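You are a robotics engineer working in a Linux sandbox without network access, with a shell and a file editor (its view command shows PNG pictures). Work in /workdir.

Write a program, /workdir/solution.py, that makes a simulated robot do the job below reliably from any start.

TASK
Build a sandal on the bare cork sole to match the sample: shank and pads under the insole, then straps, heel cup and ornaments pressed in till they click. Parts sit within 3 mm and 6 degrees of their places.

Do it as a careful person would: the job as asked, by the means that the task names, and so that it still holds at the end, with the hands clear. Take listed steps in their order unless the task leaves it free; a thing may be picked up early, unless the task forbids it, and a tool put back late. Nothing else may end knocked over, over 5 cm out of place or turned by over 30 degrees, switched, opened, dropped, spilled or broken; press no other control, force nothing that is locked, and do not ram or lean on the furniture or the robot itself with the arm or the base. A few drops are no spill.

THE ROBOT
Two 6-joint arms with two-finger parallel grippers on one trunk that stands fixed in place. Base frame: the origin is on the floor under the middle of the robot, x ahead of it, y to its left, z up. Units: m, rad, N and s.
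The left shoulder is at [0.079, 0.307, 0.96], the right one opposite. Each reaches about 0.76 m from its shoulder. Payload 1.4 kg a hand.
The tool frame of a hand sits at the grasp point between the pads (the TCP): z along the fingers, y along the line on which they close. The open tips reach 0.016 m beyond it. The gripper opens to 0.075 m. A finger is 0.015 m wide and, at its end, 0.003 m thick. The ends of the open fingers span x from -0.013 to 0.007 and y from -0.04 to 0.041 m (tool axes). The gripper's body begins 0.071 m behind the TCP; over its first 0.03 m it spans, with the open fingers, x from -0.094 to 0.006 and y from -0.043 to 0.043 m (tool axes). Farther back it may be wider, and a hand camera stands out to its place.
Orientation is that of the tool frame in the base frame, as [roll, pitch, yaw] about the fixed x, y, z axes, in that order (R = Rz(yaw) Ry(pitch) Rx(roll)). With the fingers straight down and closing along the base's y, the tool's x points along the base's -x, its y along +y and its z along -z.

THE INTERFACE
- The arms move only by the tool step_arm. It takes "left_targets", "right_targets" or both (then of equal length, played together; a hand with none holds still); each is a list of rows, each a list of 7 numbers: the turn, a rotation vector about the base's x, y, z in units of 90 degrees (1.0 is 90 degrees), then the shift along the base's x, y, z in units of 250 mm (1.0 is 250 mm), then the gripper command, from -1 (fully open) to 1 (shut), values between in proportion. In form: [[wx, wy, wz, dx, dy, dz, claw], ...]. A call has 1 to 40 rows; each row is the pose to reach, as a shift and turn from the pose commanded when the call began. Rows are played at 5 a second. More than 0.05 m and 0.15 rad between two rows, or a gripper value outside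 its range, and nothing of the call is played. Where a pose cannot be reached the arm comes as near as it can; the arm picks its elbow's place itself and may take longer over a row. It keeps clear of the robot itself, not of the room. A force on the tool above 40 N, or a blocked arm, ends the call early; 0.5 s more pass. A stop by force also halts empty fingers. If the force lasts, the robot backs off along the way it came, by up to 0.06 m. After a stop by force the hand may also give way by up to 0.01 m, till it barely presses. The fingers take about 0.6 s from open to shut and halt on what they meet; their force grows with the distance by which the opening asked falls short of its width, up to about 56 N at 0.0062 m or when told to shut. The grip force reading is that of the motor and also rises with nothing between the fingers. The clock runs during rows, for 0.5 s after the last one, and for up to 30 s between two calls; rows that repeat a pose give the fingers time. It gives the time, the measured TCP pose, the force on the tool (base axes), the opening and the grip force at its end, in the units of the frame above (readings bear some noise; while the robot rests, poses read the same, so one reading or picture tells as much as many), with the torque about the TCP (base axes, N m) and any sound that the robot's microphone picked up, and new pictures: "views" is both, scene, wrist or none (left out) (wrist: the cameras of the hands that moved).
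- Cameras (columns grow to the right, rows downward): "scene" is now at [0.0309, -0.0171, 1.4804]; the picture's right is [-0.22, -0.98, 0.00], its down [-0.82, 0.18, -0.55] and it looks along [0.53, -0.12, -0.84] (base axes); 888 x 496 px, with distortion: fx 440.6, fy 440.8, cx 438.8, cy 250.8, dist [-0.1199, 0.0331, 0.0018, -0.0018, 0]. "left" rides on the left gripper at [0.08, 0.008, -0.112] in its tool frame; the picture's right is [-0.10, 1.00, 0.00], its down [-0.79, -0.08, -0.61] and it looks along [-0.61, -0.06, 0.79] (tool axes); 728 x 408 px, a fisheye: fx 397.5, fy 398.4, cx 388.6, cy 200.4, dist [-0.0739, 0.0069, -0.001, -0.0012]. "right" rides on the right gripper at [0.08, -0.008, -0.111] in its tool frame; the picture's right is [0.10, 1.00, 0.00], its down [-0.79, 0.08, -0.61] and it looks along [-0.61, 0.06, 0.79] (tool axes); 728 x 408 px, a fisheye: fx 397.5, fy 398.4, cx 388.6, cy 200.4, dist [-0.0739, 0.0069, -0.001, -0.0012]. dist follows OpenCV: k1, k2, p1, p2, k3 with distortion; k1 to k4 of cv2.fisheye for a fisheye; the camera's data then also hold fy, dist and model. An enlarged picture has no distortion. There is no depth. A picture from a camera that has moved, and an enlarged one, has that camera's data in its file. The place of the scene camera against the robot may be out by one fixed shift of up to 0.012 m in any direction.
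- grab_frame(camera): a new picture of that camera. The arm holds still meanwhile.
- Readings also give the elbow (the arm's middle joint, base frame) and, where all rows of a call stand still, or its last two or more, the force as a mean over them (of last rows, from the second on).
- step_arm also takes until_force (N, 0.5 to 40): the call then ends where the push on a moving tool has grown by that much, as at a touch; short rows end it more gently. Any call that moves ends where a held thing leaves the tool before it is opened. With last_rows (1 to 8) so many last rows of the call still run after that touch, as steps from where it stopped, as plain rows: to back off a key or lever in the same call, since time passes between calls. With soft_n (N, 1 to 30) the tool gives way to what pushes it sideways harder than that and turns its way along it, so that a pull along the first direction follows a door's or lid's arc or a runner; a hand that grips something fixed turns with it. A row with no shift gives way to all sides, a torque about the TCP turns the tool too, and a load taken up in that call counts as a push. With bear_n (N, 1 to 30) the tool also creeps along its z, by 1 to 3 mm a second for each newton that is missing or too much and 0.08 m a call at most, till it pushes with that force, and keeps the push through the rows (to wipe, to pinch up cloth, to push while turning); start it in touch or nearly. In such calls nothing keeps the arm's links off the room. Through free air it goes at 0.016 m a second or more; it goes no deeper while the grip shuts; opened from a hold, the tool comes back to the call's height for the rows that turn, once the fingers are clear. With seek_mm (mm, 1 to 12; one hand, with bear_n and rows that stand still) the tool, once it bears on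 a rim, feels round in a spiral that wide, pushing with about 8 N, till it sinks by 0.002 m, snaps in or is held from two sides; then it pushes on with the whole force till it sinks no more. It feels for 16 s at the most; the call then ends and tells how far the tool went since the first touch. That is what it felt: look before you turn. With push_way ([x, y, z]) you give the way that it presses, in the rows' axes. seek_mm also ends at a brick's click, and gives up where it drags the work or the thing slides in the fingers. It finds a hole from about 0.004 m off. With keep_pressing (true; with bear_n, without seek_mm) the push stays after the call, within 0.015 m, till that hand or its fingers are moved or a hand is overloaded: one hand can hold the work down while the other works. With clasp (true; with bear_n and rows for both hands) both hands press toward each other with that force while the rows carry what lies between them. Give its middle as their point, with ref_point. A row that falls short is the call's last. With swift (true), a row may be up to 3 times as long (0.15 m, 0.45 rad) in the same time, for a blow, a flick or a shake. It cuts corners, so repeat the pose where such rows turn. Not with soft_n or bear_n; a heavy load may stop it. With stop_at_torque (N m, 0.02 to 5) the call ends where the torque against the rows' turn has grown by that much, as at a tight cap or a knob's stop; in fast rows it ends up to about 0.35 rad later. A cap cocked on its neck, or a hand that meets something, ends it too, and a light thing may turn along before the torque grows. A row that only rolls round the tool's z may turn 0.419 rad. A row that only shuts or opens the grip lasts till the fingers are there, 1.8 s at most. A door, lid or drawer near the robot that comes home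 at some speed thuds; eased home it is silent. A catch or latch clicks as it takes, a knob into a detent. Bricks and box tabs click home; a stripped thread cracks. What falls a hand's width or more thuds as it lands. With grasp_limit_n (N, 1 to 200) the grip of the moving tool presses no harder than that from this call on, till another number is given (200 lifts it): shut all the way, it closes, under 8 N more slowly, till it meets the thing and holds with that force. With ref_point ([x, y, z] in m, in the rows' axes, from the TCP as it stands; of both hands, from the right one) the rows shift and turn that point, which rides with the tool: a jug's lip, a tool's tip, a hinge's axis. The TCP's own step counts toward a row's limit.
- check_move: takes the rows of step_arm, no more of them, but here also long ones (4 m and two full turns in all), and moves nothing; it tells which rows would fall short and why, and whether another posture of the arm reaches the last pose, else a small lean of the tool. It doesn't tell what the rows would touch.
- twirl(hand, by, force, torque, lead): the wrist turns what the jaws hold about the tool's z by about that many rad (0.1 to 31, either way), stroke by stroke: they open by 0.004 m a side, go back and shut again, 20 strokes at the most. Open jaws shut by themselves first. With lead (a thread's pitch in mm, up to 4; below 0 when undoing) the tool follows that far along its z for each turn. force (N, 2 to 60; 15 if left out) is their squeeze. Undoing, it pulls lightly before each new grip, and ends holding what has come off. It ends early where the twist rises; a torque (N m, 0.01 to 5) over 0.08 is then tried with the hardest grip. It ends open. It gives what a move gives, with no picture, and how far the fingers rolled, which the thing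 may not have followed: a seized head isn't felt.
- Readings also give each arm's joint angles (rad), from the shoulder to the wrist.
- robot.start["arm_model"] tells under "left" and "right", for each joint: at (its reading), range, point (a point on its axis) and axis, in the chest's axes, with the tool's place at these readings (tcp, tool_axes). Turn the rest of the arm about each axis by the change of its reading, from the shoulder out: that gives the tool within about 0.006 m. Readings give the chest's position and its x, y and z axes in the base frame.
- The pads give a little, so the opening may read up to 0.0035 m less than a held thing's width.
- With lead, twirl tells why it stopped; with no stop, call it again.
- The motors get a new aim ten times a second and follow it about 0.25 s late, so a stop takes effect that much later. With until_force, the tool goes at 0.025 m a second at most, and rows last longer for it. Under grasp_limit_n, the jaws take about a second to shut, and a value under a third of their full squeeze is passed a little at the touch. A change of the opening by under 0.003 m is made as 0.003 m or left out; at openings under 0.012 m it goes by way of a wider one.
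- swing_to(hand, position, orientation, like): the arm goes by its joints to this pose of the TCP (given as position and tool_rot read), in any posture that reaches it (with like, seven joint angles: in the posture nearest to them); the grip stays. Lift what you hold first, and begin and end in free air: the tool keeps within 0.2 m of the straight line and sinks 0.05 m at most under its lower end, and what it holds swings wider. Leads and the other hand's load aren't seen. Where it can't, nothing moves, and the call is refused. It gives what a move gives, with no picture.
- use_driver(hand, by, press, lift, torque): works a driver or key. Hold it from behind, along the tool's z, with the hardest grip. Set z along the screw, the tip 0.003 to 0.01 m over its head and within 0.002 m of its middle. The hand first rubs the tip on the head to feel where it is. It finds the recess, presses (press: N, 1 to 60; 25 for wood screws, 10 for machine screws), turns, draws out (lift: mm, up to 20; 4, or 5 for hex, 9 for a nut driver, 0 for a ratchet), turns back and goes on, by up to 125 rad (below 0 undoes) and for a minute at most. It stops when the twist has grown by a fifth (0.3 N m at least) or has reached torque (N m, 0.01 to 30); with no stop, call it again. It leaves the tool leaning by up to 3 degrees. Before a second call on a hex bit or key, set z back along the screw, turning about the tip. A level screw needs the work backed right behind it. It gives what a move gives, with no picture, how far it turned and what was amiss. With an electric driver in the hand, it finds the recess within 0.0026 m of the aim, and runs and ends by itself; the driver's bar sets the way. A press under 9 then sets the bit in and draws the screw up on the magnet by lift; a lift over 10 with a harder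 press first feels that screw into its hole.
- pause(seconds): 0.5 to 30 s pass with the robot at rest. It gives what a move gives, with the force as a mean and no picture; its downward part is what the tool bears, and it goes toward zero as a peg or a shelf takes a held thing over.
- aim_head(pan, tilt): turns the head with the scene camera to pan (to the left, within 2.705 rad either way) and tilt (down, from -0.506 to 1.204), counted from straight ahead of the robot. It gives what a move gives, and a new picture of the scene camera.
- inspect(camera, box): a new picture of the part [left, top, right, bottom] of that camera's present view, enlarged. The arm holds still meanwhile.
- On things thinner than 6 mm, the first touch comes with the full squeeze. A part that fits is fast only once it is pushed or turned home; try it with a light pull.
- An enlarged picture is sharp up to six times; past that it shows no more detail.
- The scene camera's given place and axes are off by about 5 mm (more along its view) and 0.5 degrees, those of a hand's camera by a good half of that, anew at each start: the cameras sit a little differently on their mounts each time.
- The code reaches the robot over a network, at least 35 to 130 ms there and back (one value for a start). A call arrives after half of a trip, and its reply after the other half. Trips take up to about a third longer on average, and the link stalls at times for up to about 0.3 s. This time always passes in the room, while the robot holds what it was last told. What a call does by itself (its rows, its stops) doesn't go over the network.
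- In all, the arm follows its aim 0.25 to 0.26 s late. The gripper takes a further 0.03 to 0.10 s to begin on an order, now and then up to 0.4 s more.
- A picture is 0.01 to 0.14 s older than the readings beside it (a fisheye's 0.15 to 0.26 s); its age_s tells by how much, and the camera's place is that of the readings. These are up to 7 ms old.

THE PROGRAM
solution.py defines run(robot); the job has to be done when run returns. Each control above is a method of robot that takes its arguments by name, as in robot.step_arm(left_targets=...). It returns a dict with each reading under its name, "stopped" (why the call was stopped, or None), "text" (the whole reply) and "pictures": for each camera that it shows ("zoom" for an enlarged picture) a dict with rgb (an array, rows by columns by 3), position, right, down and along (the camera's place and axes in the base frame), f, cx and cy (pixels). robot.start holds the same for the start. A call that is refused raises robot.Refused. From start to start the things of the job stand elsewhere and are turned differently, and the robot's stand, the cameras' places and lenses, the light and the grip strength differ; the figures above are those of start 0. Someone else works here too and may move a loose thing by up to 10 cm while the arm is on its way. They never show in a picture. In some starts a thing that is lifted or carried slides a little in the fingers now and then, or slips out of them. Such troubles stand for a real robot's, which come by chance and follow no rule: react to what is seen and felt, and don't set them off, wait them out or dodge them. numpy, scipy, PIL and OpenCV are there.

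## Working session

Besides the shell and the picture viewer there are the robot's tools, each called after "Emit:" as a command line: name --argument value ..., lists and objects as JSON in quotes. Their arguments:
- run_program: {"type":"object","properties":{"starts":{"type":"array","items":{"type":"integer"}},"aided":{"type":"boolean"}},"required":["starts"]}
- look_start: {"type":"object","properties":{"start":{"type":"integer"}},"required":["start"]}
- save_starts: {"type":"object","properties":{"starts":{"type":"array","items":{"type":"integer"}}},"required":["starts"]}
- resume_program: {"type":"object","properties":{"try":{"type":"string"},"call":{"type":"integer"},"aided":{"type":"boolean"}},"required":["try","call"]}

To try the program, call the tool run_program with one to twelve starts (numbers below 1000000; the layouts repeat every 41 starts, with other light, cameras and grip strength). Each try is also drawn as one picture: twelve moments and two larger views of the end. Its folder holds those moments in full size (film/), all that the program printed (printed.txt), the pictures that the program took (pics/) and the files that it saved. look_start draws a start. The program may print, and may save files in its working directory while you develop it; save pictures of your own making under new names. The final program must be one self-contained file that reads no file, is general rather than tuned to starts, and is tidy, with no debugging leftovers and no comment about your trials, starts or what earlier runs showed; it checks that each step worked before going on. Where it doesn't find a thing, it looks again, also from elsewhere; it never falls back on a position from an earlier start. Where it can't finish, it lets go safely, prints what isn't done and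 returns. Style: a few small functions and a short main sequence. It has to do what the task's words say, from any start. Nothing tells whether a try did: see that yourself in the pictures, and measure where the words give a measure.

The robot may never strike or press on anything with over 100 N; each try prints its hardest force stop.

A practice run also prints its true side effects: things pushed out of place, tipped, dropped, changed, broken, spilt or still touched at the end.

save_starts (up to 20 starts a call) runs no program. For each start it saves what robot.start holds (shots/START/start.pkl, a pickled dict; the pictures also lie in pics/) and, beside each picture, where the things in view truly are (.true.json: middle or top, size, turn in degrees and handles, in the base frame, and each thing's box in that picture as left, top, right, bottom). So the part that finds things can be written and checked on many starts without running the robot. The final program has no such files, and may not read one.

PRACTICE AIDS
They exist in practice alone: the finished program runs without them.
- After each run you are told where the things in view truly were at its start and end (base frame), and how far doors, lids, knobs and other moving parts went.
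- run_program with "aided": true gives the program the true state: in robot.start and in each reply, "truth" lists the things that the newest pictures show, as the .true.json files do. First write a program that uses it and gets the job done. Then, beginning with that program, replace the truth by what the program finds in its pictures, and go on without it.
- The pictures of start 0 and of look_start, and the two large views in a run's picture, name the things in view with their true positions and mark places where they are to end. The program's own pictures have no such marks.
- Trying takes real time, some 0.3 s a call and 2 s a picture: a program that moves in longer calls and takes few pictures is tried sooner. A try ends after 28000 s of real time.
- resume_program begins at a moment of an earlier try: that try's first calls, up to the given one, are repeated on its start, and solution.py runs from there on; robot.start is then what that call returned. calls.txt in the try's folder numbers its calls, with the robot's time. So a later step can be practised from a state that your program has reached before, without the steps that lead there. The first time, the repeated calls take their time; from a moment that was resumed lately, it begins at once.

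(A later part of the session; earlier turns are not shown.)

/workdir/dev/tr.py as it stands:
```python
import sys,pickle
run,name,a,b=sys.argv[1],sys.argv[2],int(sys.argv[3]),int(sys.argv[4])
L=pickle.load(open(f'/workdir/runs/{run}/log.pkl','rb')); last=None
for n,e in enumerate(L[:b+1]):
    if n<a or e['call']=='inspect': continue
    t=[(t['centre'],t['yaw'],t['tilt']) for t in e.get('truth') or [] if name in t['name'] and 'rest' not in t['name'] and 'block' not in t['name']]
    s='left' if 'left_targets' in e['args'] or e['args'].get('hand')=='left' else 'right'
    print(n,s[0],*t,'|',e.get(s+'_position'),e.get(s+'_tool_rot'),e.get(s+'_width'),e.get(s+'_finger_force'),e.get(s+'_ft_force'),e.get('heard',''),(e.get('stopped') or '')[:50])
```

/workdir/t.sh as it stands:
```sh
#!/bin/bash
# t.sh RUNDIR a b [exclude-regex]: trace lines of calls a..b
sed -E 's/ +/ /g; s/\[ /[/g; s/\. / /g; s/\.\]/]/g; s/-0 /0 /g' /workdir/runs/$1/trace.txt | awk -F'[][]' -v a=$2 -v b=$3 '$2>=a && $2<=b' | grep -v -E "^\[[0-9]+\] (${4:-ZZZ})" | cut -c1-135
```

```bash
cd /workdir && ./t.sh 058_start13 0 75 'hold|at grasp' | cut -c1-110 | head -32; ./t.sh 058_start44 286 297 'sole|hold'; python3 dev/tr.py 058_start44 'wide strap' 288 296 | cut -c1-170; grep -h "pressed" runs/05[578]*/trace.txt | sed -E 's/.*\] ([0-9]+) TRUE.*/\1/' | sort | uniq -c | head -5; for p in shank "heel pad" "forefoot pad"; do echo $p; grep -h -B2 "BUILT $p" runs/05[78]*/trace.txt | grep -E "part|BUILT" | sed -E 's/.*n [0-9]+ //; s/.*TRUE//; s/ +/ /g; s/yaw.*tilt/t/' | paste - - | tr '\n' ';' | cut -c1-1300; echo; done
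```

```text
[19] calibration l q 0.94 n 716 [2.8 -22.5 3.8 -1.4 -3.1 -3.6]
[22] calibration l q 0.95 n 642 [0.4 -0.5 -0.4 1.1 0.8 0.4]
[25] calibration l q 0.96 n 582 [1.5 -2.2 -1.2 0.2 -0.4 0.6]
[28] calibration l q 0.16 n 684 [12.9 48.1 31 4.6 -2 -4 ]
[30] calibration l q 0.17 n 650 [16.3 40.4 -32.9 10.8 -1.8 2.4]
[32] calibration l q 0.13 n 679 [10.8 -4.3 18.6 -3.6 -4.8 -0.6]
[34] calibration l q 0.18 n 597 [2.7 26 17.5 1 -3.7 -1.9]
[36] calibration l q 0.19 n 677 [12.4 51.3 -20.4 14.5 -4.4 -3 ]
[38] calibration l q 0.19 n 653 [7.7 42 22.5 3.2 -0.1 0.1]
[43] calibration r q 0.15 n 598 [12.1 33.2 41.2 4.5 -1.6 0.7]
[46] calibration r q 0.90 n 657 [33 98 10.8 0.3 -3.7 1 ]
[49] calibration r q 0.14 n 685 [50.7 -6.4 -11.9 -1.3 -5.3 -2 ]
[52] calibration r q 0.15 n 547 [41.7 0.8 41.6 0.4 2 5.9]
[54] calibration r q 0.90 n 550 [26.3 -30.7 39.9 5.5 6.3 -0.5]
[57] calibration r q 0.90 n 690 [8.2 4.7 -1.5 -0.9 -4.5 -2.1]
[60] calibration r q 0.89 n 543 [1.4 -9.6 -25.2 -8.9 5.4 -0.8]
[63] calibration r q 0.92 n 681 [-2.8 -2.8 -1.2 -0.5 0.3 0.1]
[65] calibration r q 0.83 n 416 [0.9 1.3 -0.5 -0.9 1.1 0.1]
[65] residuals [0.9 4.2 1.3 8.5 6.9 6.9]
[65] sole [6.3 -15.7 0 ] sample [23.5 78 -0.6] insole [25 75.3 0 ] forefo [24.5 74.3 0.5] heel p [21.9 72.3 0.
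[65] CHECKPOINT calibrated t 145.5 wall 168
[67] instep strap r q 0.04 n 469 [-7.7 -21.3 0 0 0 1.5]
[67] heel cup r q 0.11 n 431 [6.5 7.7 1.6 3 -0.5 -1.5]
[67] toe strap r q 0.01 n 294 [7.4 -11.6 -0.2 0 0 -2.2]
[67] small stud r q 0.17 n 369 [8.3 11.4 0.2 0 0 0 ]
[67] scan [34 -26.1 74 ] {'large stud': array([298., -182., 748])}
[69] buckle r q 0.10 n 402 [8.3 14.9 0.5 0 0 -0.6]
[69] stand r q 0.20 n 425 [-0.8 -7.4 0 0.1 -0.1 2.6]
[69] instep strap r q 0.06 n 456 [-9.3 -22.4 0.2 0 0 4.6]
[69] heel cup r q 0.11 n 348 [6.5 4.3 0.6 1.2 0.1 -0.7]
[69] large stud r q 0.63 n 418 [0 -3.1 0.1 -2.6 1.7 1.3]
[69] scan [54 -26.1 74 ] {}
[287] down [-0.9 0.5 -6.4 0.2 0.5 0 ] TRUE [-0.6 0.1 -6.6] yaw 0.0 tilt 0
[289] pressed 12 [-1 0.8 0.9 0.2 0.2 0 ] [1.8, -0.9, 13.0] 0 TRUE [-0.6 0.1 0.9] yaw 0.0 tilt 0
[290] pressed 19 [-1.6 1.4 0.1 0.2 0.3 0 ] [-0.7, 0.6, 18.1] 0 TRUE [-0.6 0.1 0.9] yaw 0.0 tilt 0
[291] pressed 24 [-2.4 1.5 -1.9 0.3 0.5 -0.1] [-0.5, -0.6, 22.7] 1 TRUE [-0.6 0.1 -0.1] yaw 0.0 tilt 0
[295] BUILT wide strap TRUE [-0.6 0.1 -0.1] yaw 0.0 tilt 0
[295] CHECKPOINT wide strap t 545.0 wall 561
288 l ([0.476, 0.136, 0.793], 178.0, 0) | [0.474, 0.1402, 0.8236] [3.129, 0.174, 3.136] 0.0336 29.3 [-0.2, 0.0, 0.7]  
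289 l ([0.476, 0.136, 0.792], 178.0, 0) | [0.4734, 0.1406, 0.8214] [3.129, 0.18, 3.135] 0.0336 29.4 [1.8, -0.9, 13.0]  
290 l ([0.476, 0.136, 0.792], 178.0, 0) | [0.4727, 0.1412, 0.8206] [3.129, 0.18, 3.136] 0.0336 29.2 [-0.7, 0.6, 18.1]  
291 l ([0.476, 0.136, 0.791], 178.0, 0) | [0.4719, 0.1413, 0.8187] [3.126, 0.174, 3.133] 0.0336 29.8 [-0.5, -0.6, 22.7] snap 
292 l ([0.476, 0.136, 0.791], 178.0, 0) | [0.4745, 0.139, 0.821] [3.131, 0.183, 3.133] 0.0336 29.1 [-0.5, 0.7, 3.8]  
293 l ([0.476, 0.136, 0.791], 178.0, 0) | [0.4746, 0.1388, 0.8214] [3.133, 0.185, 3.135] 0.0336 29.5 [-0.7, 0.2, -2.4] pop 
294 l ([0.476, 0.136, 0.791], 178.0, 0) | [0.4746, 0.1388, 0.8214] [3.133, 0.185, 3.135] 0.0415 0.1 [-1.2, 1.3, 0.0] snap 
295 l ([0.476, 0.136, 0.791], 178.0, 0) | [0.4729, 0.1393, 0.8483] [3.135, 0.189, 3.134] 0.0415 0.0 [3.0, -0.7, -0.1]  
296 l ([0.476, 0.136, 0.791], 178.0, 0) | [0.114, 0.4108, 1.0284] [-3.131, 0.199, -1.967] 0.0415 0.0 [1.1, 0.0, 0.5]  
    323 0
    125 1
shank
[ 0.2 0.5 -0.8 0.1 -0.3 0.2]	 [ 0.4 -0.2 -0.1] t 0;[-0. 0.6 0.6 0.9 0.7 -0.1]	 [ 0.4 -0.2 -0.1] t 0;[-0. 0.7 1.4 0.2 0.4 -0. ]	 [ 0.7 -1.2 -0.1] t 0;[-0. 0.3 -0. 0.4 -1. 0.1]	 [ 0.4 -0.2 -0.1] t 0;[ 0.1 0.3 0.6 0.4 -0.3 -0. ]	 [-0.3 -1.2 -0.1] t 0;[-0.4 0.4 0.5 0.7 4.7 -0.2]	 [ 0.4 0.8 -0.1] t 0;[-0.2 0.5 -0.2 0.4 -0.5 0. ]	 [-1. 0.8 -0.1] t 0;[ 0. -0.3 0.8 -0.4 0.1 0. ]	 [ 0.3 -0.2 -0.1] t 0;[-0.7 -0.1 -0.4 -0.7 1.9 0. ]	 [-1.1 1.3 2.9] t 4;[-0.1 -0.2 -0.6 -0.5 -1.6 0.1]	 [-0.2 -1.1 -0.1] t 0;[-0.2 0.7 0.8 0.4 1.5 -0. ]	 [-0.8 -1. -0.1] t 0;[-0.1 -0.7 -0. -0.3 0.3 -0. ]	 [ 0.4 -1.2 -0.1] t 0;[-0.1 0. 0.6 -0.7 1.4 -0. ]	 [ 0.8 0.9 -0.1] t 0;[-0.3 -0.2 -0.7 -0.5 -0.1 0.1]	 [-0.3 -1.2 -0.1] t 0;[ 0.1 0.6 1.5 1.1 0.4 -0. ]	 [ 1. -1.2 -0.1] t 0;

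heel pad
[-0.4 0.1 -0.3 -0.1 -0.5 -0. ]	 [-0.6 0.5 -0.6] t 0;[-0.2 -0.3 0.3 -0.2 1.6 0.1]	 [ 0.4 -1.5 -0.6] t 0;[-0.1 0.3 0.7 0.3 0.1 -0.4]	 [-1.1 -0.5 -0.6] t 0;[ 0.1 0.1 1.6 -0.6 0.5 0.2]	 [-0.6 -0.5 -0.6] t 0;[ 0.1 0.2 2. 1.5 1.6 -0.8]	 [-0.1 0.5 -0.6] t 0;[ 0. -0.1 2.2 0.4 -0.2 -0.9]	 [ 0.4 -0.5 -0.6] t 0;[ 0.1 0.2 0.9 -1.2 0.3 0.2]	 [ 0.5 -0.4 -0.6] t 0;[-2.4 -0.5 1.4 -0.5 2.3 -1.5]	 [ 0.1 -0.4 -0.6] t 0;[-0.2 0.2 0.7 0.4 0.7 -0.2]	 [-0.9 0.6 -0.6] t 0;[-1.2 0.3 2.2 -0.1 1.7 -2.3]	 [ 0.2 -0.4 -0.6] t 0;[-0.1 -0.1 2.3 1. 1.5 -0.4]	 [ 1.1 -1.2 -0.6] t 0;[-0.1 0.3 -0.3 -0.7 0.5 -0.1]	 [-0.6 -0.5 -0.6] t 0;[-0.4 0.2 0.4 1. -0.2 0.1]	 [ 0.2 -0.4 -0.6] t 0;[-0.2 0.1 0.4 0.7 1.4 0. ]	 [-1.1 -0.5 -0.6] t 0;[-0.1 -0.1 0.5 -0. 0.3 0.1]	 [-0.5 -1.4 -0.6] t 0;

forefoot pad
[-4.3 0.1 2.7 1.1 0.1 0.2]	 [ 0.4 1.1 -0.6] t 0;[-2.9 0. 3.7 1.1 1.7 0.2]	 [-0.6 0.1 -0.6] t 0;[-3.2 -0.1 3.4 0.2 0.8 0.3]	 [ 0.4 0.1 -0.6] t 0;[-2.7 -0.2 3.4 0.4 1.6 0.7]	 [-0.6 0.1 -0.6] t 0;[-2.9 0.1 3.5 -0. 1.5 -0.1]	 [-0.6 0.1 -0.6] t 0;[-2.7 -0. 3.6 1.4 1.8 1.1]	 [-0.6 0.1 -0.6] t 0;[-2.4 0.6 3. 1.8 1.3 0.5]	 [-0.5 1.1 -0.6] t 0;[-3.4 0.1 2.8 0.3 1.1 -0.1]	 [-0.5 0.1 -0.6] t 0;[-0.8 0.1 1.5 0.4 0.8 0.1]	 [-0.8 0.9 -0.6] t 0;[-2. 0.5 3.3 1.2 1.5 0. ]	 [ 0.2 0.1 -0.6] t 0;[-1.9 0.5 3.6 1.3 1.4 0.6]	 [-0.9 -0. -0.6] t 0;[-3.6 -0.2 2.9 -0.2 1.1 -0.1]	 [ 0.4 0.1 -0.6] t 0;[-0.9 0.4 1.1 0.4 0.1 1.2]	 [-0.8 1.1 -0.6] t 0;[-2. 0.5 2.8 0.9 1.7 -0.5]	 [-0.6 0.1 -0.6] t 0;[-2.4 0.5 3.2 1.2 1.5 0.4]	 [-0.5 0.1 -0.6] t 0;
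```

```bash
cd /workdir && wc -l src/*.py && cat src/10_geom.py src/20_models.py src/30_vision.py
```

```text
   219 src/10_geom.py
   193 src/20_models.py
   188 src/30_vision.py
   229 src/40_find.py
   187 src/50_arm.py
   350 src/60_plan.py
   261 src/70_bench.py
   127 src/80_work.py
   231 src/85_fit.py
    65 src/90_main.py
  2050 total
import contextlib
import copy
import functools
import itertools

import cv2
import numpy as np
from scipy import ndimage, sparse
from scipy.interpolate import CubicSpline
from scipy.optimize import least_squares
from scipy.spatial.transform import Rotation

MM = 0.001
UP = np.array([0.0, 0.0, 1.0])


# ---------------------------------------------------------------- geometry

def turn(axis, angle):
    """Rotation matrices about axis 0, 1 or 2."""
    angle = np.asarray(angle, float)
    i, j = (axis + 1) % 3, (axis + 2) % 3
    R = np.zeros(angle.shape + (3, 3))
    R[..., axis, axis] = 1
    R[..., i, i] = R[..., j, j] = np.cos(angle)
    R[..., j, i] = np.sin(angle)
    R[..., i, j] = -np.sin(angle)
    return R


def pose(R=np.eye(3), p=(0, 0, 0)):
    R, p = np.asarray(R, float), np.asarray(p, float)
    T = np.zeros(np.broadcast_shapes(R.shape[:-2], p.shape[:-1]) + (4, 4))
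    T[..., :3, :3], T[..., :3, 3], T[..., 3, 3] = R, p, 1
    return T


def shift(*p):
    return pose(p=np.ravel(p))


def backed(tool, by):
    return tool @ shift(0, 0, -by)


def raised(T, by):
    return shift(0, 0, by) @ T


def inv(T):
    Rt = T[..., :3, :3].swapaxes(-1, -2)
    return pose(Rt, -(Rt @ T[..., :3, 3:])[..., 0])


def apply(T, points):
    return points @ T[..., :3, :3].swapaxes(-1, -2) + T[..., None, :3, 3]


def unit(v):
    return v / (np.linalg.norm(v, axis=-1, keepdims=True) + 1e-12)


def few(points):
    return points[::max(1, len(points) // 150)]


def rotvec(R):
    return Rotation.from_matrix(R[..., :3, :3]).as_rotvec()


def gap(A, B):
    """Shift and turn (6 numbers, in the parent's axes) that take pose B to pose A."""
    return np.r_[A[:3, 3] - B[:3, 3], rotvec(A[:3, :3] @ B[:3, :3].T)]


def nudged(T, d):
    return pose(Rotation.from_rotvec(d[3:]).as_matrix() @ T[:3, :3], T[:3, 3] + d[:3])


# ---------------------------------------------------------------- solids

(TABLE, LEATHER, CORK, PIT, BLACK, BEIGE, WOOD, GOLD, SILVER, STEEL, BLUE, GREEN, FINGER, SHADE, CARD, THREAD,
 MIRROR) = range(17)
TONES = np.array([
    (0, 0, 0), (-0.26, 0.52, 0.21), (-0.12, 0.29, 0.21), (-0.2, 0.29, 0.2), (-0.47, 0.1, 0.02), (0.04, 0.08, 0.08),
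    (-0.15, 0.24, 0.2), (-0.16, 0.28, 0.65), (-0.02, -0.05, -0.1), (-0.08, -0.07, -0.14), (-0.11, -0.84, -0.5),
    (-0.14, -0.58, 0.54), (-0.36, -0.04, -0.13), (-0.41, 0.52, 0.29), (0.11, -0.035, -0.07), (0.05, 0.03, 0),
    (-0.03, 0, 0)], np.float32)


def area_vector(loop):
    return np.cross(loop, np.roll(loop, -1, axis=0)).sum(0) / 2


def loft(rings, material, caps=True):
    """Faces of the solid that runs through these rings of points (mm)."""
    rings = np.asarray(rings, float)
    sides = np.stack([rings[:-1], np.roll(rings[:-1], -1, 1), np.roll(rings[1:], -1, 1), rings[1:]], 2)
    loops = list(sides.reshape(-1, 4, 3)) + [rings[0][::-1], rings[-1]]
    way = 1 if sum(area_vector(loop) @ loop.mean(0) for loop in loops) > 0 else -1
    return [(material, [loop[::way]]) for loop in (loops if caps else loops[:-2])]


def level(outline, z):
    return np.c_[outline, np.full(len(outline), z)]


def prism(outline, low, high, material, caps=True):
    return loft([level(outline, low), level(outline, high)], material, caps)


def pit(outline, low, high, material):
    """Walls of a hollow."""
    return [(material, [loop[::-1]]) for _, (loop,) in prism(outline, low, high, material, caps=False)]


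def flat(outline, z, material, holes=()):
    loop = level(outline, z)
    return [(material, [loop[::1 if area_vector(loop)[2] > 0 else -1]] + [level(h, z) for h in holes])]


def oblong(w, h, x=0, y=0, r=0, steps=4):
    corners = np.array([[1, 1], [-1, 1], [-1, -1], [1, -1]]) * [w / 2 - r, h / 2 - r] + [x, y]
    if not r:
        return corners
    a = (np.arange(4)[:, None] + np.linspace(0, 1, steps + 1)) * np.pi / 2
    return (corners[:, None] + r * np.stack([np.cos(a), np.sin(a)], -1)).reshape(-1, 2)


def circle(r, x=0, y=0, n=24):
    a = np.arange(n) * 2 * np.pi / n
    return np.c_[x + r * np.cos(a), y + r * np.sin(a)]


def lathe(profile, material, n=24, x=0):
    return loft([level(circle(r, x, 0, n), z) for r, z in profile], material)


def curve(points, count):
    """A smooth line through the points."""
    run = np.r_[0, np.cumsum(np.linalg.norm(np.diff(points, axis=0), axis=1))]
    return CubicSpline(run, points)(np.interp(np.linspace(0, len(run) - 1, count), np.arange(len(run)), run))


def moved(faces, T):
    return [(m, [loop @ T[:3, :3].T + T[:3, 3] / MM for loop in loops]) for m, loops in faces]


def loop_normals(loop):
    return unit(np.roll(loop, -1, 0) - np.roll(loop, 1, 0))[:, ::-1] * [1, -1]


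def normals_of(line):
    d = unit(np.gradient(line[:, :2], axis=0))
    return np.c_[d[:, 1], -d[:, 0]]


class Solid:
    """Flat faces with their colours, and the edges where they meet."""

    def __init__(self, faces):
        self.faces = faces
        self.material = np.array([m for m, _ in faces])
        self.normal = unit(np.array([area_vector(loops[0]) for _, loops in faces]))
        self.anchor = np.array([loops[0].mean(0) for _, loops in faces]) * MM
        loops = [(f, loop) for f, (_, ls) in enumerate(faces) for loop in ls]
        ends = np.concatenate([np.stack([loop, np.roll(loop, -1, 0)], 1) for _, loop in loops])
        owner = np.concatenate([np.full(len(loop), f) for f, loop in loops])
        ids = np.unique(ends.reshape(-1, 3).round(4) + 0.0, axis=0, return_inverse=True)[1].reshape(-1, 2)
        _, self.first, edge = np.unique(np.sort(ids, 1), axis=0, return_index=True, return_inverse=True)
        self.ends = ends[self.first] * MM
        self.sides = np.stack([owner[self.first]] * 2, 1)
        self.sides[edge.ravel(), 1] = owner
        self.rims = sparse.csr_matrix((np.ones(len(owner), np.float32), (owner, edge.ravel())))
        a, b = self.sides.T
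        self.sharp = (a == b) | (self.material[a] != self.material[b]) | ((self.normal[a] * self.normal[b]).sum(1) < 0.8)
        self.points = np.unique(self.ends.reshape(-1, 3), axis=0)
        self.low, self.high = self.points.min(0), self.points.max(0)
        self.middle = (self.low + self.high) / 2
        self.radius = np.linalg.norm(self.points - self.middle, axis=1).max()

    def skin(self):
        """Points on the surface, about a millimetre apart, and their materials."""
        points, materials = [], []
        for (material, loops), n in zip(self.faces, self.normal):
            u = unit(loops[0][1] - loops[0][0])
            axes = np.stack([u, np.cross(n, u)])
            plane = [(loop - loops[0][0]) @ axes.T for loop in loops]
            low, size = plane[0].min(0), np.ptp(plane[0], axis=0) + 1e-6
            cells = np.ceil(size).astype(int)
            mask = cv2.fillPoly(np.zeros(cells[::-1] + 1, np.uint8),
                                [np.rint((p - low) / size * cells).astype(np.int32) for p in plane], 1)
            points.append((np.argwhere(mask)[:, ::-1] * size / cells + low) @ axes + loops[0][0])
            materials.append(np.full(len(points[-1]), material))
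        points = np.concatenate(points)
        keep = np.unique(np.rint(points / 0.9).astype(int) @ [1, 1000, 1000000], return_index=True)[1]
        return points[keep] * MM, np.concatenate(materials)[keep]

    def hit(self, T, rays):
        """Depth and face met by each ray (x, y at depth 1) of a camera in whose frame this lies at T."""
        depth, face = np.full(len(rays), np.inf), np.full(len(rays), -1)
        ends = apply(T, self.ends)
        if ends[..., 2].max() < 0.02:
            return depth, face
        ends = (ends[..., :2] / np.maximum(ends[..., 2:], 0.005)).astype(np.float32)
        near = np.flatnonzero(((rays >= ends.min((0, 1))) & (rays <= ends.max((0, 1)))).all(1))
        (x0, y0), (x1, y1) = ends.transpose(1, 2, 0)[..., None]
        x, y = rays[near].T.astype(np.float32)
        crossed = ((y0 > y) != (y1 > y)) & (((x1 - x0) * (y - y0) > (y1 - y0) * (x - x0)) == (y1 > y0))
        normal = self.normal @ T[:3, :3].T
        offset = (normal * apply(T, self.anchor)).sum(1)
        front = np.flatnonzero(offset < 0)
        f, r = np.nonzero((self.rims[front] @ crossed.astype(np.float32)).astype(np.int8) & 1)
        f, r = front[f], near[r]
        z = np.abs(offset[f] / ((normal[f, :2] * rays[r]).sum(1) + normal[f, 2] + 1e-12))
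        order = np.argsort(-z)
        depth[r[order]], face[r[order]] = z[order], f[order]
        return depth, face


# ---------------------------------------------------------------- the things, measured in mm

TOP, FLOOR, TAB, STUD_PIN, BUCKLE_PIN = 34.0, 31.1, 9.5, 5.6, 3.9
OUTLINE = curve(np.array([
    (-0.7, -127.8), (-17.9, -122.3), (-26.6, -115.2), (-33.3, -104.1), (-37.2, -87.1), (-39.5, -59.7),
    (-41.7, -30.8), (-45.9, -1.4), (-48.9, 26.0), (-48.6, 48.6), (-44.4, 71.7), (-37.4, 91.2), (-27.2, 107.4),
    (-15.2, 119.1), (-3.3, 125.3), (8.7, 127.0), (18.4, 125.1), (28.0, 118.5), (37.1, 106.7), (44.6, 89.0),
    (48.3, 68.9), (49.0, 44.9), (45.8, 20.4), (40.3, -9.2), (37.3, -34.7), (37.0, -63.7), (35.6, -88.6),
    (31.9, -104.3), (25.2, -115.3), (16.5, -122.4), (-0.7, -127.8)]), 91)[:-1]
SLOTS = {"heel cup": (-0.78, -82.0, 32.23, 10), "instep strap": (-2.0, -22.5, 34.94, 20),
         "wide strap": (-1.6, 29.7, 41.95, 28), "toe strap": (2.39, 73.8, 39.95, 12)}
POCKETS = {"shank": (oblong(14, 90), -1.62, -17.57, 6), "heel pad": (circle(17.85, n=32), -0.61, -90.86, 9),
           "forefoot pad": (oblong(52, 30, r=12), 0.38, 53.74, 9)}
PADS = {"heel pad": BLUE, "forefoot pad": GREEN}
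ARCHES = {
    "toe strap": [(40.0, 9.5), (38.9, 16.3), (35.6, 22.1), (29.9, 27.0), (21.6, 30.7), (11.6, 33.1), (0, 34.0)],
    "wide strap": [(42.0, 9.5), (40.8, 23.1), (37.6, 33.5), (32.2, 41.7), (24.2, 47.5), (13.7, 50.6), (0, 51.8)],
    "instep strap": [(35.0, 9.5), (34.3, 29.3), (32.0, 46.4), (28.1, 59.8), (25.6, 64.7), (22.5, 68.6),
                     (18.7, 71.2), (14.2, 72.9), (0, 74.0)]}
STITCHES = {"toe strap": (24, 4.44), "wide strap": (31, 4.37), "instep strap": (37, 4.22)}
CUP_MIDDLE = 24
CUP_WALL = [(32.7, 46.9, 27.7), (31.9, 37.1, 37.0), (30.5, 27.8, 43.7), (28.0, 19.4, 48.6), (23.3, 11.6, 52.6),
            (16.2, 5.1, 55.4), (7.4, 1.3, 56.9), (0, -0.1, 57.3)]


def mirrored(half):
    half = np.array(half, float)
    other = half[-2::-1].copy()
    other[:, 0] *= -1
    return np.r_[half, other]


def inset(by, from_slots):
    """The sole's outline drawn in by so much, with a notch where a slot comes near."""
    line = OUTLINE + by * loop_normals(OUTLINE)
    for x, y, half, width in SLOTS.values():
        ends = y + np.array([-1, 1]) * (width / 2 + 3 + from_slots)
        for side, end in itertools.product((-1, 1), ends):
            after = np.roll(line, -1, 0)
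            i = np.flatnonzero(((line[:, 1] > end) != (after[:, 1] > end)) & (line[:, 0] * side > 0))[0]
            cuts = [line[i] + (after[i] - line[i]) * (end + d - line[i, 1]) / (after[i, 1] - line[i, 1])
                    for d in (0.01 * side, -0.01 * side)]
            if abs(cuts[0][0] - x) > half - 2 - from_slots:
                line = np.insert(line, i + 1, cuts, axis=0)
        beside = (line[:, 1] > ends[0]) & (line[:, 1] < ends[1])
        line[beside, 0] = x + np.clip(line[beside, 0] - x, 2 + from_slots - half, half - 2 - from_slots)
    return line


def sole_faces():
    slots = [oblong(10.8, 3.8, -0.75, -122.4)]
    slots += [oblong(3.8, width + 0.8, x + side * half, y) for x, y, half, width in SLOTS.values() for side in (-1, 1)]
    pockets = [(shape * (1 + 1.15 / np.ptp(shape, axis=0)) + [x, y], FLOOR - depth)
               for shape, x, y, depth in POCKETS.values()]
    recess = inset(8.6, 0)
    faces = prism(OUTLINE, 0, 5.1, BLACK, False) + prism(OUTLINE, 5.1, 31, CORK, False)
    faces += prism(OUTLINE, 31, TOP, LEATHER, False) + flat(OUTLINE, TOP, LEATHER, [recess] + slots)
    faces += pit(recess, FLOOR, TOP, SHADE) + flat(recess, FLOOR, CORK, [shape for shape, _ in pockets])
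    for slot in slots:
        faces += pit(slot, 24, TOP, SHADE) + flat(slot, 24, SHADE)
    for shape, low in pockets:
        faces += pit(shape, low, FLOOR, PIT) + flat(shape, low, PIT)
    return faces


def pad_faces(name, scale=1.0):
    shape, depth = scale * POCKETS[name][0], POCKETS[name][3]
    profile = ((0.9, 0), (0, 0.9), (0, depth - 0.9), (0.9, depth))
    return loft([level(shape - by * loop_normals(shape), z) for by, z in profile], PADS[name])


def tab_faces(width, x, y=0.0, angle=0.0):
    rings = [level(oblong(1.2, width - 2.8), 0), level(oblong(3, width), 2), level(oblong(3, width), TAB - 0.001)]
    return moved(loft(rings, LEATHER), pose(turn(2, angle), [x * MM, y * MM, 0]))


def arch_of(name):
    line = curve(mirrored(ARCHES[name]), 2 * len(mirrored(ARCHES[name])) - 1)
    normals = normals_of(line)
    normals[[0, -1]] = (1, 0), (-1, 0)
    return line, normals


def strap_faces(name):
    width, (line, normals) = SLOTS[name][3], arch_of(name)
    rings = [[(x + i * nx * 1.48, j * (width / 2 + 2.95), z + i * nz * 1.48) for i, j in oblong(2, 2)]
             for (x, z), (nx, nz) in zip(line, normals)]
    return loft(rings, LEATHER) + tab_faces(width, line[0, 0]) + tab_faces(width, -line[0, 0])


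def stitch_faces(name):
    (count, pitch), line = STITCHES[name], curve(mirrored(ARCHES[name]), 400)
    line += 1.55 * normals_of(line)
    run = np.r_[0, np.cumsum(np.linalg.norm(np.diff(line, axis=0), axis=1))]
    along, across = oblong(2.5, 0.9).T
    at = run[-1] / 2 + pitch * (np.arange(count)[:, None] - (count - 1) / 2) + along
    return [(THREAD, [np.c_[x, side * (SLOTS[name][3] / 2 + 0.8) - across, z]])
            for x, z in zip(*(np.interp(at, run, v) for v in line.T)) for side in (-1, 1)]


def cup_faces():
    wall = curve(mirrored(CUP_WALL), 29)
    rings = [[(*(point[:2] + i * normal * 1.37), z) for i, z in ((1, TAB), (-1, TAB), (-1, point[2]), (1, point[2]))]
             for point, normal in zip(wall, normals_of(wall))]
    return loft(rings, LEATHER) + tab_faces(10, 32.23, 40.5) + tab_faces(10, -32.23, 40.5) + tab_faces(10, 0, 0, np.pi / 2)


def stud_faces(radius, dome, pin, material, wall):
    cap = [(dome * np.cos(a), 10.66 + 4 * np.sin(a)) for a in np.radians([0, 25, 50, 72])]
    body = lathe([(radius, STUD_PIN), (radius, 10.65)] + cap, material)
    return ([(wall, loops) for _, loops in body[:24]] + body[24:]
            + lathe([(pin - 1.05, 0), (pin, 1.7), (pin, STUD_PIN - 0.001)], wall, 12))


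def buckle_faces():
    half = mirrored([(25.4, 0), (24.5, 5.4), (21.6, 8.55), (16.0, 11.0), (9.6, 12.0), (0, 10.85)])
    line, section = curve(np.r_[half, -half[1:]], 41)[:-1], mirrored([(2.26, 0), (2.43, 0.75), (2.1, 2.2), (1.2, 3.2), (0, 3.5)])
    plan = line[:, None] + section[:, :1] * loop_normals(line)[:, None]
    rings = np.dstack([plan, 3.8 + section[:, 1] - 4.1 * (plan[..., 0] / 25) ** 2])
    faces = loft(np.r_[rings, rings[:1]], GOLD, False) + prism(oblong(21.65, 10.8), BUCKLE_PIN, 6.3, GOLD)
    faces += prism(oblong(6.9, 18), BUCKLE_PIN + 0.1, 6.55, GOLD)
    faces += sum((flat(oblong(20, 2.4, 0, y, 1.1, 2), 6.6, STEEL) for y in (-3.73, 0, 3.73)), [])
    return faces + sum((lathe([(0.1, 0), (1.35, 1.3), (0.85, 1.35), (0.85, BUCKLE_PIN - 0.01)], STEEL, 8, x) for x in (-7, 7)), [])


def stand_faces():
    posts = prism(circle(6, 0, 7, 12), 6.01, 18, WOOD) + prism(circle(5, 0, 45, 12), 6.01, 18, WOOD)
    return prism(oblong(50, 150), 0, 6, WOOD) + prism(oblong(18, 64, 0, -38), 6.01, 18, WOOD) + posts


def sign_faces():
    card = np.array([(-19.5, -45, 2), (-1.1, -45, 48), (-1.1, 45, 48), (-19.5, 45, 2)])
    return loft([[(-20, y, 0), (20, y, 0), (0, y, 50)] for y in (-48, 48)], WOOD) + [(CARD, [card])]


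def seat(x, y, z):
    return shift(x * MM, y * MM, z * MM)


def on_strap(name, pin):
    return SEATS[name] @ seat(0, 0, ARCHES[name][-1][1] + 1.5 - pin)


SEATS = {name: seat(x, y, FLOOR - depth) for name, (_, x, y, depth) in POCKETS.items()}
SEATS["insole"] = seat(0, 0, FLOOR)
SEATS.update({name: seat(*SLOTS[name][:2], TOP - TAB) for name in ARCHES})
SEATS["heel cup"] = seat(-0.77, -122.4, TOP - TAB)
CARRIERS = {"small stud": "toe strap", "buckle": "wide strap", "large stud": "instep strap"}
INLAYS, UPPERS = (*POCKETS, "insole"), (*ARCHES, "heel cup")
PINS = {"small stud": STUD_PIN, "buckle": BUCKLE_PIN, "large stud": STUD_PIN}
SEATS.update({name: on_strap(strap, PINS[name]) for name, strap in CARRIERS.items()})

FACES = {"shank": prism(POCKETS["shank"][0], 0, 6, STEEL), **{name: pad_faces(name) for name in PADS}}
FACES.update({name: strap_faces(name) for name in ARCHES})
FACES.update({
    "sole": sole_faces(), "insole": prism(inset(9.6, 1), 0, 4, BEIGE), "heel cup": cup_faces(),
    "small stud": stud_faces(7, 5.1, 2.1, GOLD, GOLD), "large stud": stud_faces(11, 8, 3, SILVER, MIRROR), "buckle": buckle_faces(),
    "stand": stand_faces(), "block": prism(oblong(50, 30), 0, 12, WOOD), "rest": prism(oblong(30, 220), 0, 14, WOOD),
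    "sign": sign_faces()})


@functools.lru_cache(maxsize=20)
def sandal(parts):
    """The sole with these parts in their places."""
    shown = [name for name in parts if name not in POCKETS or "insole" not in parts]
    return Solid(FACES["sole"] + [face for name in shown for face in moved(FACES[name], SEATS[name])])


FACES["sample"] = [(m, [loop[::-1] * [-1, 1, 1] for loop in loops]) for m, loops in sandal(tuple(SEATS)).faces]
SOLIDS = {name: Solid(faces) for name, faces in FACES.items()}
CLOSE_UP = {**SOLIDS, **{name: Solid(FACES[name] + stitch_faces(name)) for name in ARCHES},
            **{name: Solid(pad_faces(name, 0.982)) for name in PADS}}

FINGER_RINGS = [(16, 4.2, -3.8, 0.1, 1.8), (15.5, 6, -5.4, 0.1, 2.7), (2, 6, -17.7, 0.1, 5.2), (-11.4, 6.1, -29.9, 0.9, 7.6),
                (-24.3, 6.2, -41, 1.6, 12.9), (-47.6, 6.3, -63, 3, 22.6), (-62, 6.4, -90, 3.6, 25)]


def tips(opening):
    """Corners of the pads' ends in the tool frame; they reach a little beyond what shows of the fingers."""
    return np.array([(x, y * (opening / 2 + 3), 17.2) for x in (-7.7, 7.7) for y in (-1, 1)]) * MM


@functools.lru_cache(maxsize=40)
def fingers(opening):
    """Both fingers and the gripper's body in the tool frame, at this opening in mm."""
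    faces = prism(oblong(100, 86, -44), -90, -63, FINGER)
    for side in (-1, 1):
        faces += loft([[(x, side * (opening / 2 + y), z)
                        for x, y in ((front, inner), (front, outer), (back, min(outer, inner + 3)), (back, inner))]
                       for z, front, back, inner, outer in FINGER_RINGS], FINGER)
    return Solid(faces)


# ---------------------------------------------------------------- seeing

def tone(rgb):
    """Brightness, redness and yellowness, such that light and colour cast only add to them."""
    r, g, b = np.moveaxis(np.log(np.asarray(rgb, np.float32) + 6), -1, 0)
    return np.stack([0.35 * (r + g + b) / 3, 1.3 * (r - g), 0.9 * (g - b)], -1).astype(np.float32)


def sample(image, pixels):
    x, y = np.moveaxis(pixels.astype(np.float32), -1, 0)
    return cv2.remap(image, x, y, cv2.INTER_LINEAR, borderMode=cv2.BORDER_REPLICATE)


def raw_pixels(lens, points):
    """Where points in a camera's frame show in its distorted picture."""
    r = np.linalg.norm(points[:, :2], axis=1, keepdims=True) + 1e-9
    out = np.arctan2(r, points[:, 2:]) if lens["model"] == "fisheye" else r / points[:, 2:]
    return lens["f"] * out * (1 + lens["dist"][0] * out ** 2 + lens["dist"][1] * out ** 4) * points[:, :2] / r + [lens["cx"], lens["cy"]]


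class Picture:
    """A picture without distortion and its camera's pose in some frame."""

    def __init__(self, shot, T=None):
        self.T = pose(np.c_[shot["right"], shot["down"], shot["along"]], shot["position"]) if T is None else T
        self.f, self.centre = shot["f"], np.array([shot["cx"], shot["cy"]]) - 0.5
        self.rgb = np.asarray(shot["rgb"])
        self.size = np.array(self.rgb.shape[1::-1])
        self.blurs = {}

    def placed(self, T):
        other = copy.copy(self)
        other.T = T
        return other

    def scale(self, point):
        """Pixels to a metre at this point."""
        return self.f / ((point - self.T[:3, 3]) @ self.T[:3, 2])

    def tones(self, blur):
        if blur not in self.blurs:
            self.blurs[blur] = tone(cv2.GaussianBlur(self.rgb.astype(np.float32), (0, 0), blur))
        return self.blurs[blur]

    def pixels(self, points):
        local = (points - self.T[:3, 3]) @ self.T[:3, :3]
        return local[..., :2] / np.maximum(local[..., 2:], 1e-3) * self.f + self.centre

    def shows(self, points, margin=0):
        pixels = self.pixels(points)
        return ((pixels > margin) & (pixels < self.size - margin)).all(-1)

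    def read(self, pixels, blur):
        return sample(self.tones(blur), pixels)


class Outline:
    """Points on the visible edges of a solid, with the change of tone to be expected across each."""

    def __init__(self, picture, solid, T, others=(), count=400):
        view = inv(picture.T)
        local = view @ T
        front = ((inv(local)[:3, 3] - solid.anchor) * solid.normal).sum(1) > 0
        a, b = front[solid.sides.T]
        edges = np.flatnonzero((a != b) | (a & solid.sharp))
        ends = picture.pixels(apply(T, solid.ends[edges]))
        along = ends[:, 1] - ends[:, 0]
        shown = ((ends.max(1) > 0) & (ends.min(1) < picture.size)).all(1)
        run = np.r_[0, np.cumsum(np.minimum(np.linalg.norm(along, axis=1), 1000) * shown + 1e-9)]
        at = (np.arange(count) + (0.5 + 0.618 * np.arange(count)) % 1) / count * run[-1]
        k = np.maximum(np.searchsorted(run, at) - 1, 0)
        edge, part = edges[k], (at - run[k]) / (run[k + 1] - run[k])
        points = solid.ends[edge, 0] + part[:, None] * (solid.ends[edge, 1] - solid.ends[edge, 0])
        depth, pixels = apply(local, points)[:, 2], picture.pixels(apply(T, points))
        normal = unit(along[k])[:, ::-1] * [1, -1]
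        rays = (np.r_[pixels - 0.05 * normal, pixels + 0.05 * normal] - picture.centre) / picture.f
        z, face = solid.hit(local, rays)
        own = face >= 0
        material = np.where(own, solid.material[face], TABLE)
        for other, place in others:
            z2, face2 = other.hit(view @ place, rays)
            nearer = z2 < z
            z[nearer], material[nearer], own[nearer] = z2[nearer], other.material[face2[nearer]], False
        z, own, material, face = (v.reshape(2, -1) for v in (z, own, material, face))
        on = own & ((np.abs(z - depth) < 0.6 * MM) | (face[..., None] == solid.sides[edge]).any(-1))
        smooth = on.all(0) & (material[0] == material[1]) & (solid.normal[face].prod(0).sum(1) > 0.8)
        keep = on.any(0) & (on | (z > depth - 0.6 * MM)).all(0) & ~smooth & picture.shows(apply(T, points), 3) & (depth > 0.02)
        self.edge, self.part, self.points, self.normal = edge[keep], part[keep], points[keep], normal[keep]
        self.pixels, self.material, self.on = pixels[keep], material[:, keep], on[:, keep]
        self.change = TONES[self.material[1]] - TONES[self.material[0]]
        self.plain = np.linalg.norm(self.change, axis=1) < 0.05
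        self.change[self.plain] = [0.1, 0, 0]
        self.spacing = run[-1] / count

    def strength(self, step):
        """How well steps of tone, one set for each point, agree with those expected: 0 to 1."""
        shape = (-1,) + (1,) * (step.ndim - 2)
        size = np.linalg.norm(self.change, axis=1).reshape(shape)
        seen = np.einsum("n...k,nk->n...", step, unit(self.change).astype(np.float32))
        seen = np.where(self.plain.reshape(shape), np.abs(step[..., 0]), seen)
        return np.maximum(seen, 0) / (np.abs(seen) + 0.25 * size + 0.03)

    def measure(self, picture, reach):
        """Offset of the best edge within reach (pixels) along each point's normal, and its strength."""
        blur = 0.8 if reach < 10 else 1.5
        stride = max(0.5, reach / 16)
        s = np.arange(-reach, reach + 0.01, stride)
        line = self.pixels[:, None] + s[:, None] * self.normal[:, None]
        n, t = self.normal[:, None], self.normal[:, None, ::-1] * [1, -1]
        step = sum(picture.read(line + 1.3 * blur * n + k * t, blur) - picture.read(line - 1.3 * blur * n + k * t, blur)
                   for k in (-1.5, 0, 1.5)) / 3
        power = self.strength(step)
        peak = (power[:, 1:-1] >= power[:, :-2]) & (power[:, 1:-1] > power[:, 2:])
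        best = np.argmax(peak * power[:, 1:-1] * (1 - 0.35 * (s[1:-1] / reach) ** 2), axis=1)
        rows = np.arange(len(best))
        a, b, c = (power[rows, best + i] for i in range(3))
        offset = s[best + 1] + stride * np.clip(0.5 * (a - c) / np.minimum(a - 2 * b + c, -1e-6), -1, 1)
        return offset, b * peak[rows, best]


def slopes(picture, outline, T):
    """Pixels by which each outline point moves along its normal for a nudge of the pose T."""
    world = apply(T, outline.points)
    local = (world - picture.T[:3, 3]) @ picture.T[:3, :3]
    n = outline.normal
    g = np.c_[n, -(n * local[:, :2]).sum(1) / local[:, 2]] * (picture.f / local[:, 2:]) @ picture.T[:3, :3].T
    return np.c_[g, np.cross(world - T[:3, 3], g)]


def slide(picture, outline, reach):
    """The shift in the picture, up to reach pixels, at which the outline fits best, and how well."""
    stride = max(1.5, reach / 20)
    s = np.arange(-reach, reach + 0.01, stride)
    grid = np.stack(np.meshgrid(s, s), -1).reshape(-1, 2)
    blur = round(0.7 * stride * 2) / 2
    at, n = outline.pixels[:, None] + grid, 1.5 * blur * outline.normal[:, None]
    power = outline.strength(picture.read(at + n, blur) - picture.read(at - n, blur))
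    weight = np.where(outline.plain, 0.3, 1.0)
    score = weight @ power / weight.sum() * (1 - 0.1 * (grid ** 2).sum(1) / reach ** 2)
    return grid[score.argmax()], score.max()


def swung(picture, solid, T, reach, others=()):
    """The pose T, swung about the camera by up to reach metres to where the solid's outline fits best."""
    outline = Outline(picture, solid, T, others, 250)
    if len(outline.points) < 15:
        return T
    eye, middle = picture.T[:3, 3], apply(T, outline.points).mean(0)
    step = picture.T[:3, :2] @ slide(picture, outline, reach * picture.scale(middle))[0] / picture.scale(middle)
    R = Rotation.align_vectors([middle + step - eye], [middle - eye])[0].as_matrix()
    return pose(R, eye - R @ eye) @ T


def belief(T, pivot, spread):
    """Information on the pose T, from spreads of its shift and turn along and about the axes of a pivot."""
    back, arm = pivot[:3, :3].T, pivot[:3, 3] - T[:3, 3]
    A = np.block([[back, back @ np.cross(np.eye(3), arm).T], [0 * back, back]]) / np.array(spread)[:, None]
    return A.T @ A


class Fit:
    """The pose of a solid that best explains the edges in some pictures, given a guess and its spread."""

    def __init__(self, views, solid, guess, spread, reaches=(16, 8, 4, 3), start=None, count=500):
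        self.T = guess if start is None else start
        prior = np.diag(1 / np.square(spread)) if np.ndim(spread) == 1 else spread
        self.quality, self.info, self.seen = 0.0, prior, 0
        for reach in reaches:
            outlines = [(p, Outline(p, solid, self.T, others, count)) for p, others in views]
            outlines = [(p, o) for p, o in outlines if len(o.points)]
            if sum(len(o.points) for _, o in outlines) < 15:
                self.quality = 0.0
                return
            J = np.concatenate([slopes(p, o, self.T) for p, o in outlines])
            offset, power = np.concatenate([o.measure(p, reach) for p, o in outlines], axis=1)
            plain = np.concatenate([o.plain for _, o in outlines])
            density = np.concatenate([np.full(len(o.points), min(1, o.spacing / 12)) for _, o in outlines])
            trust = np.clip(power / 0.6, 0, 1) ** 2 * np.where(plain, 0.3, 1) * density
            d, pull = np.zeros(6), gap(guess, self.T)
            for scale in reach * np.geomspace(0.6, 0.2, 6):
                w = trust / (1 + ((offset - J @ d) / scale) ** 2) ** 2 / (0.7 * scale) ** 2
                self.info = J.T @ (w[:, None] * J) + prior
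                d = np.linalg.solve(self.info, J.T @ (w * offset) + prior @ pull)
            self.T = nudged(self.T, d)
            good = (np.abs(offset - J @ d) < reach / 2) & (power > 0.3)
            self.quality, self.seen = np.average(good, weights=np.where(plain, 0.1, 1)), len(good)
```

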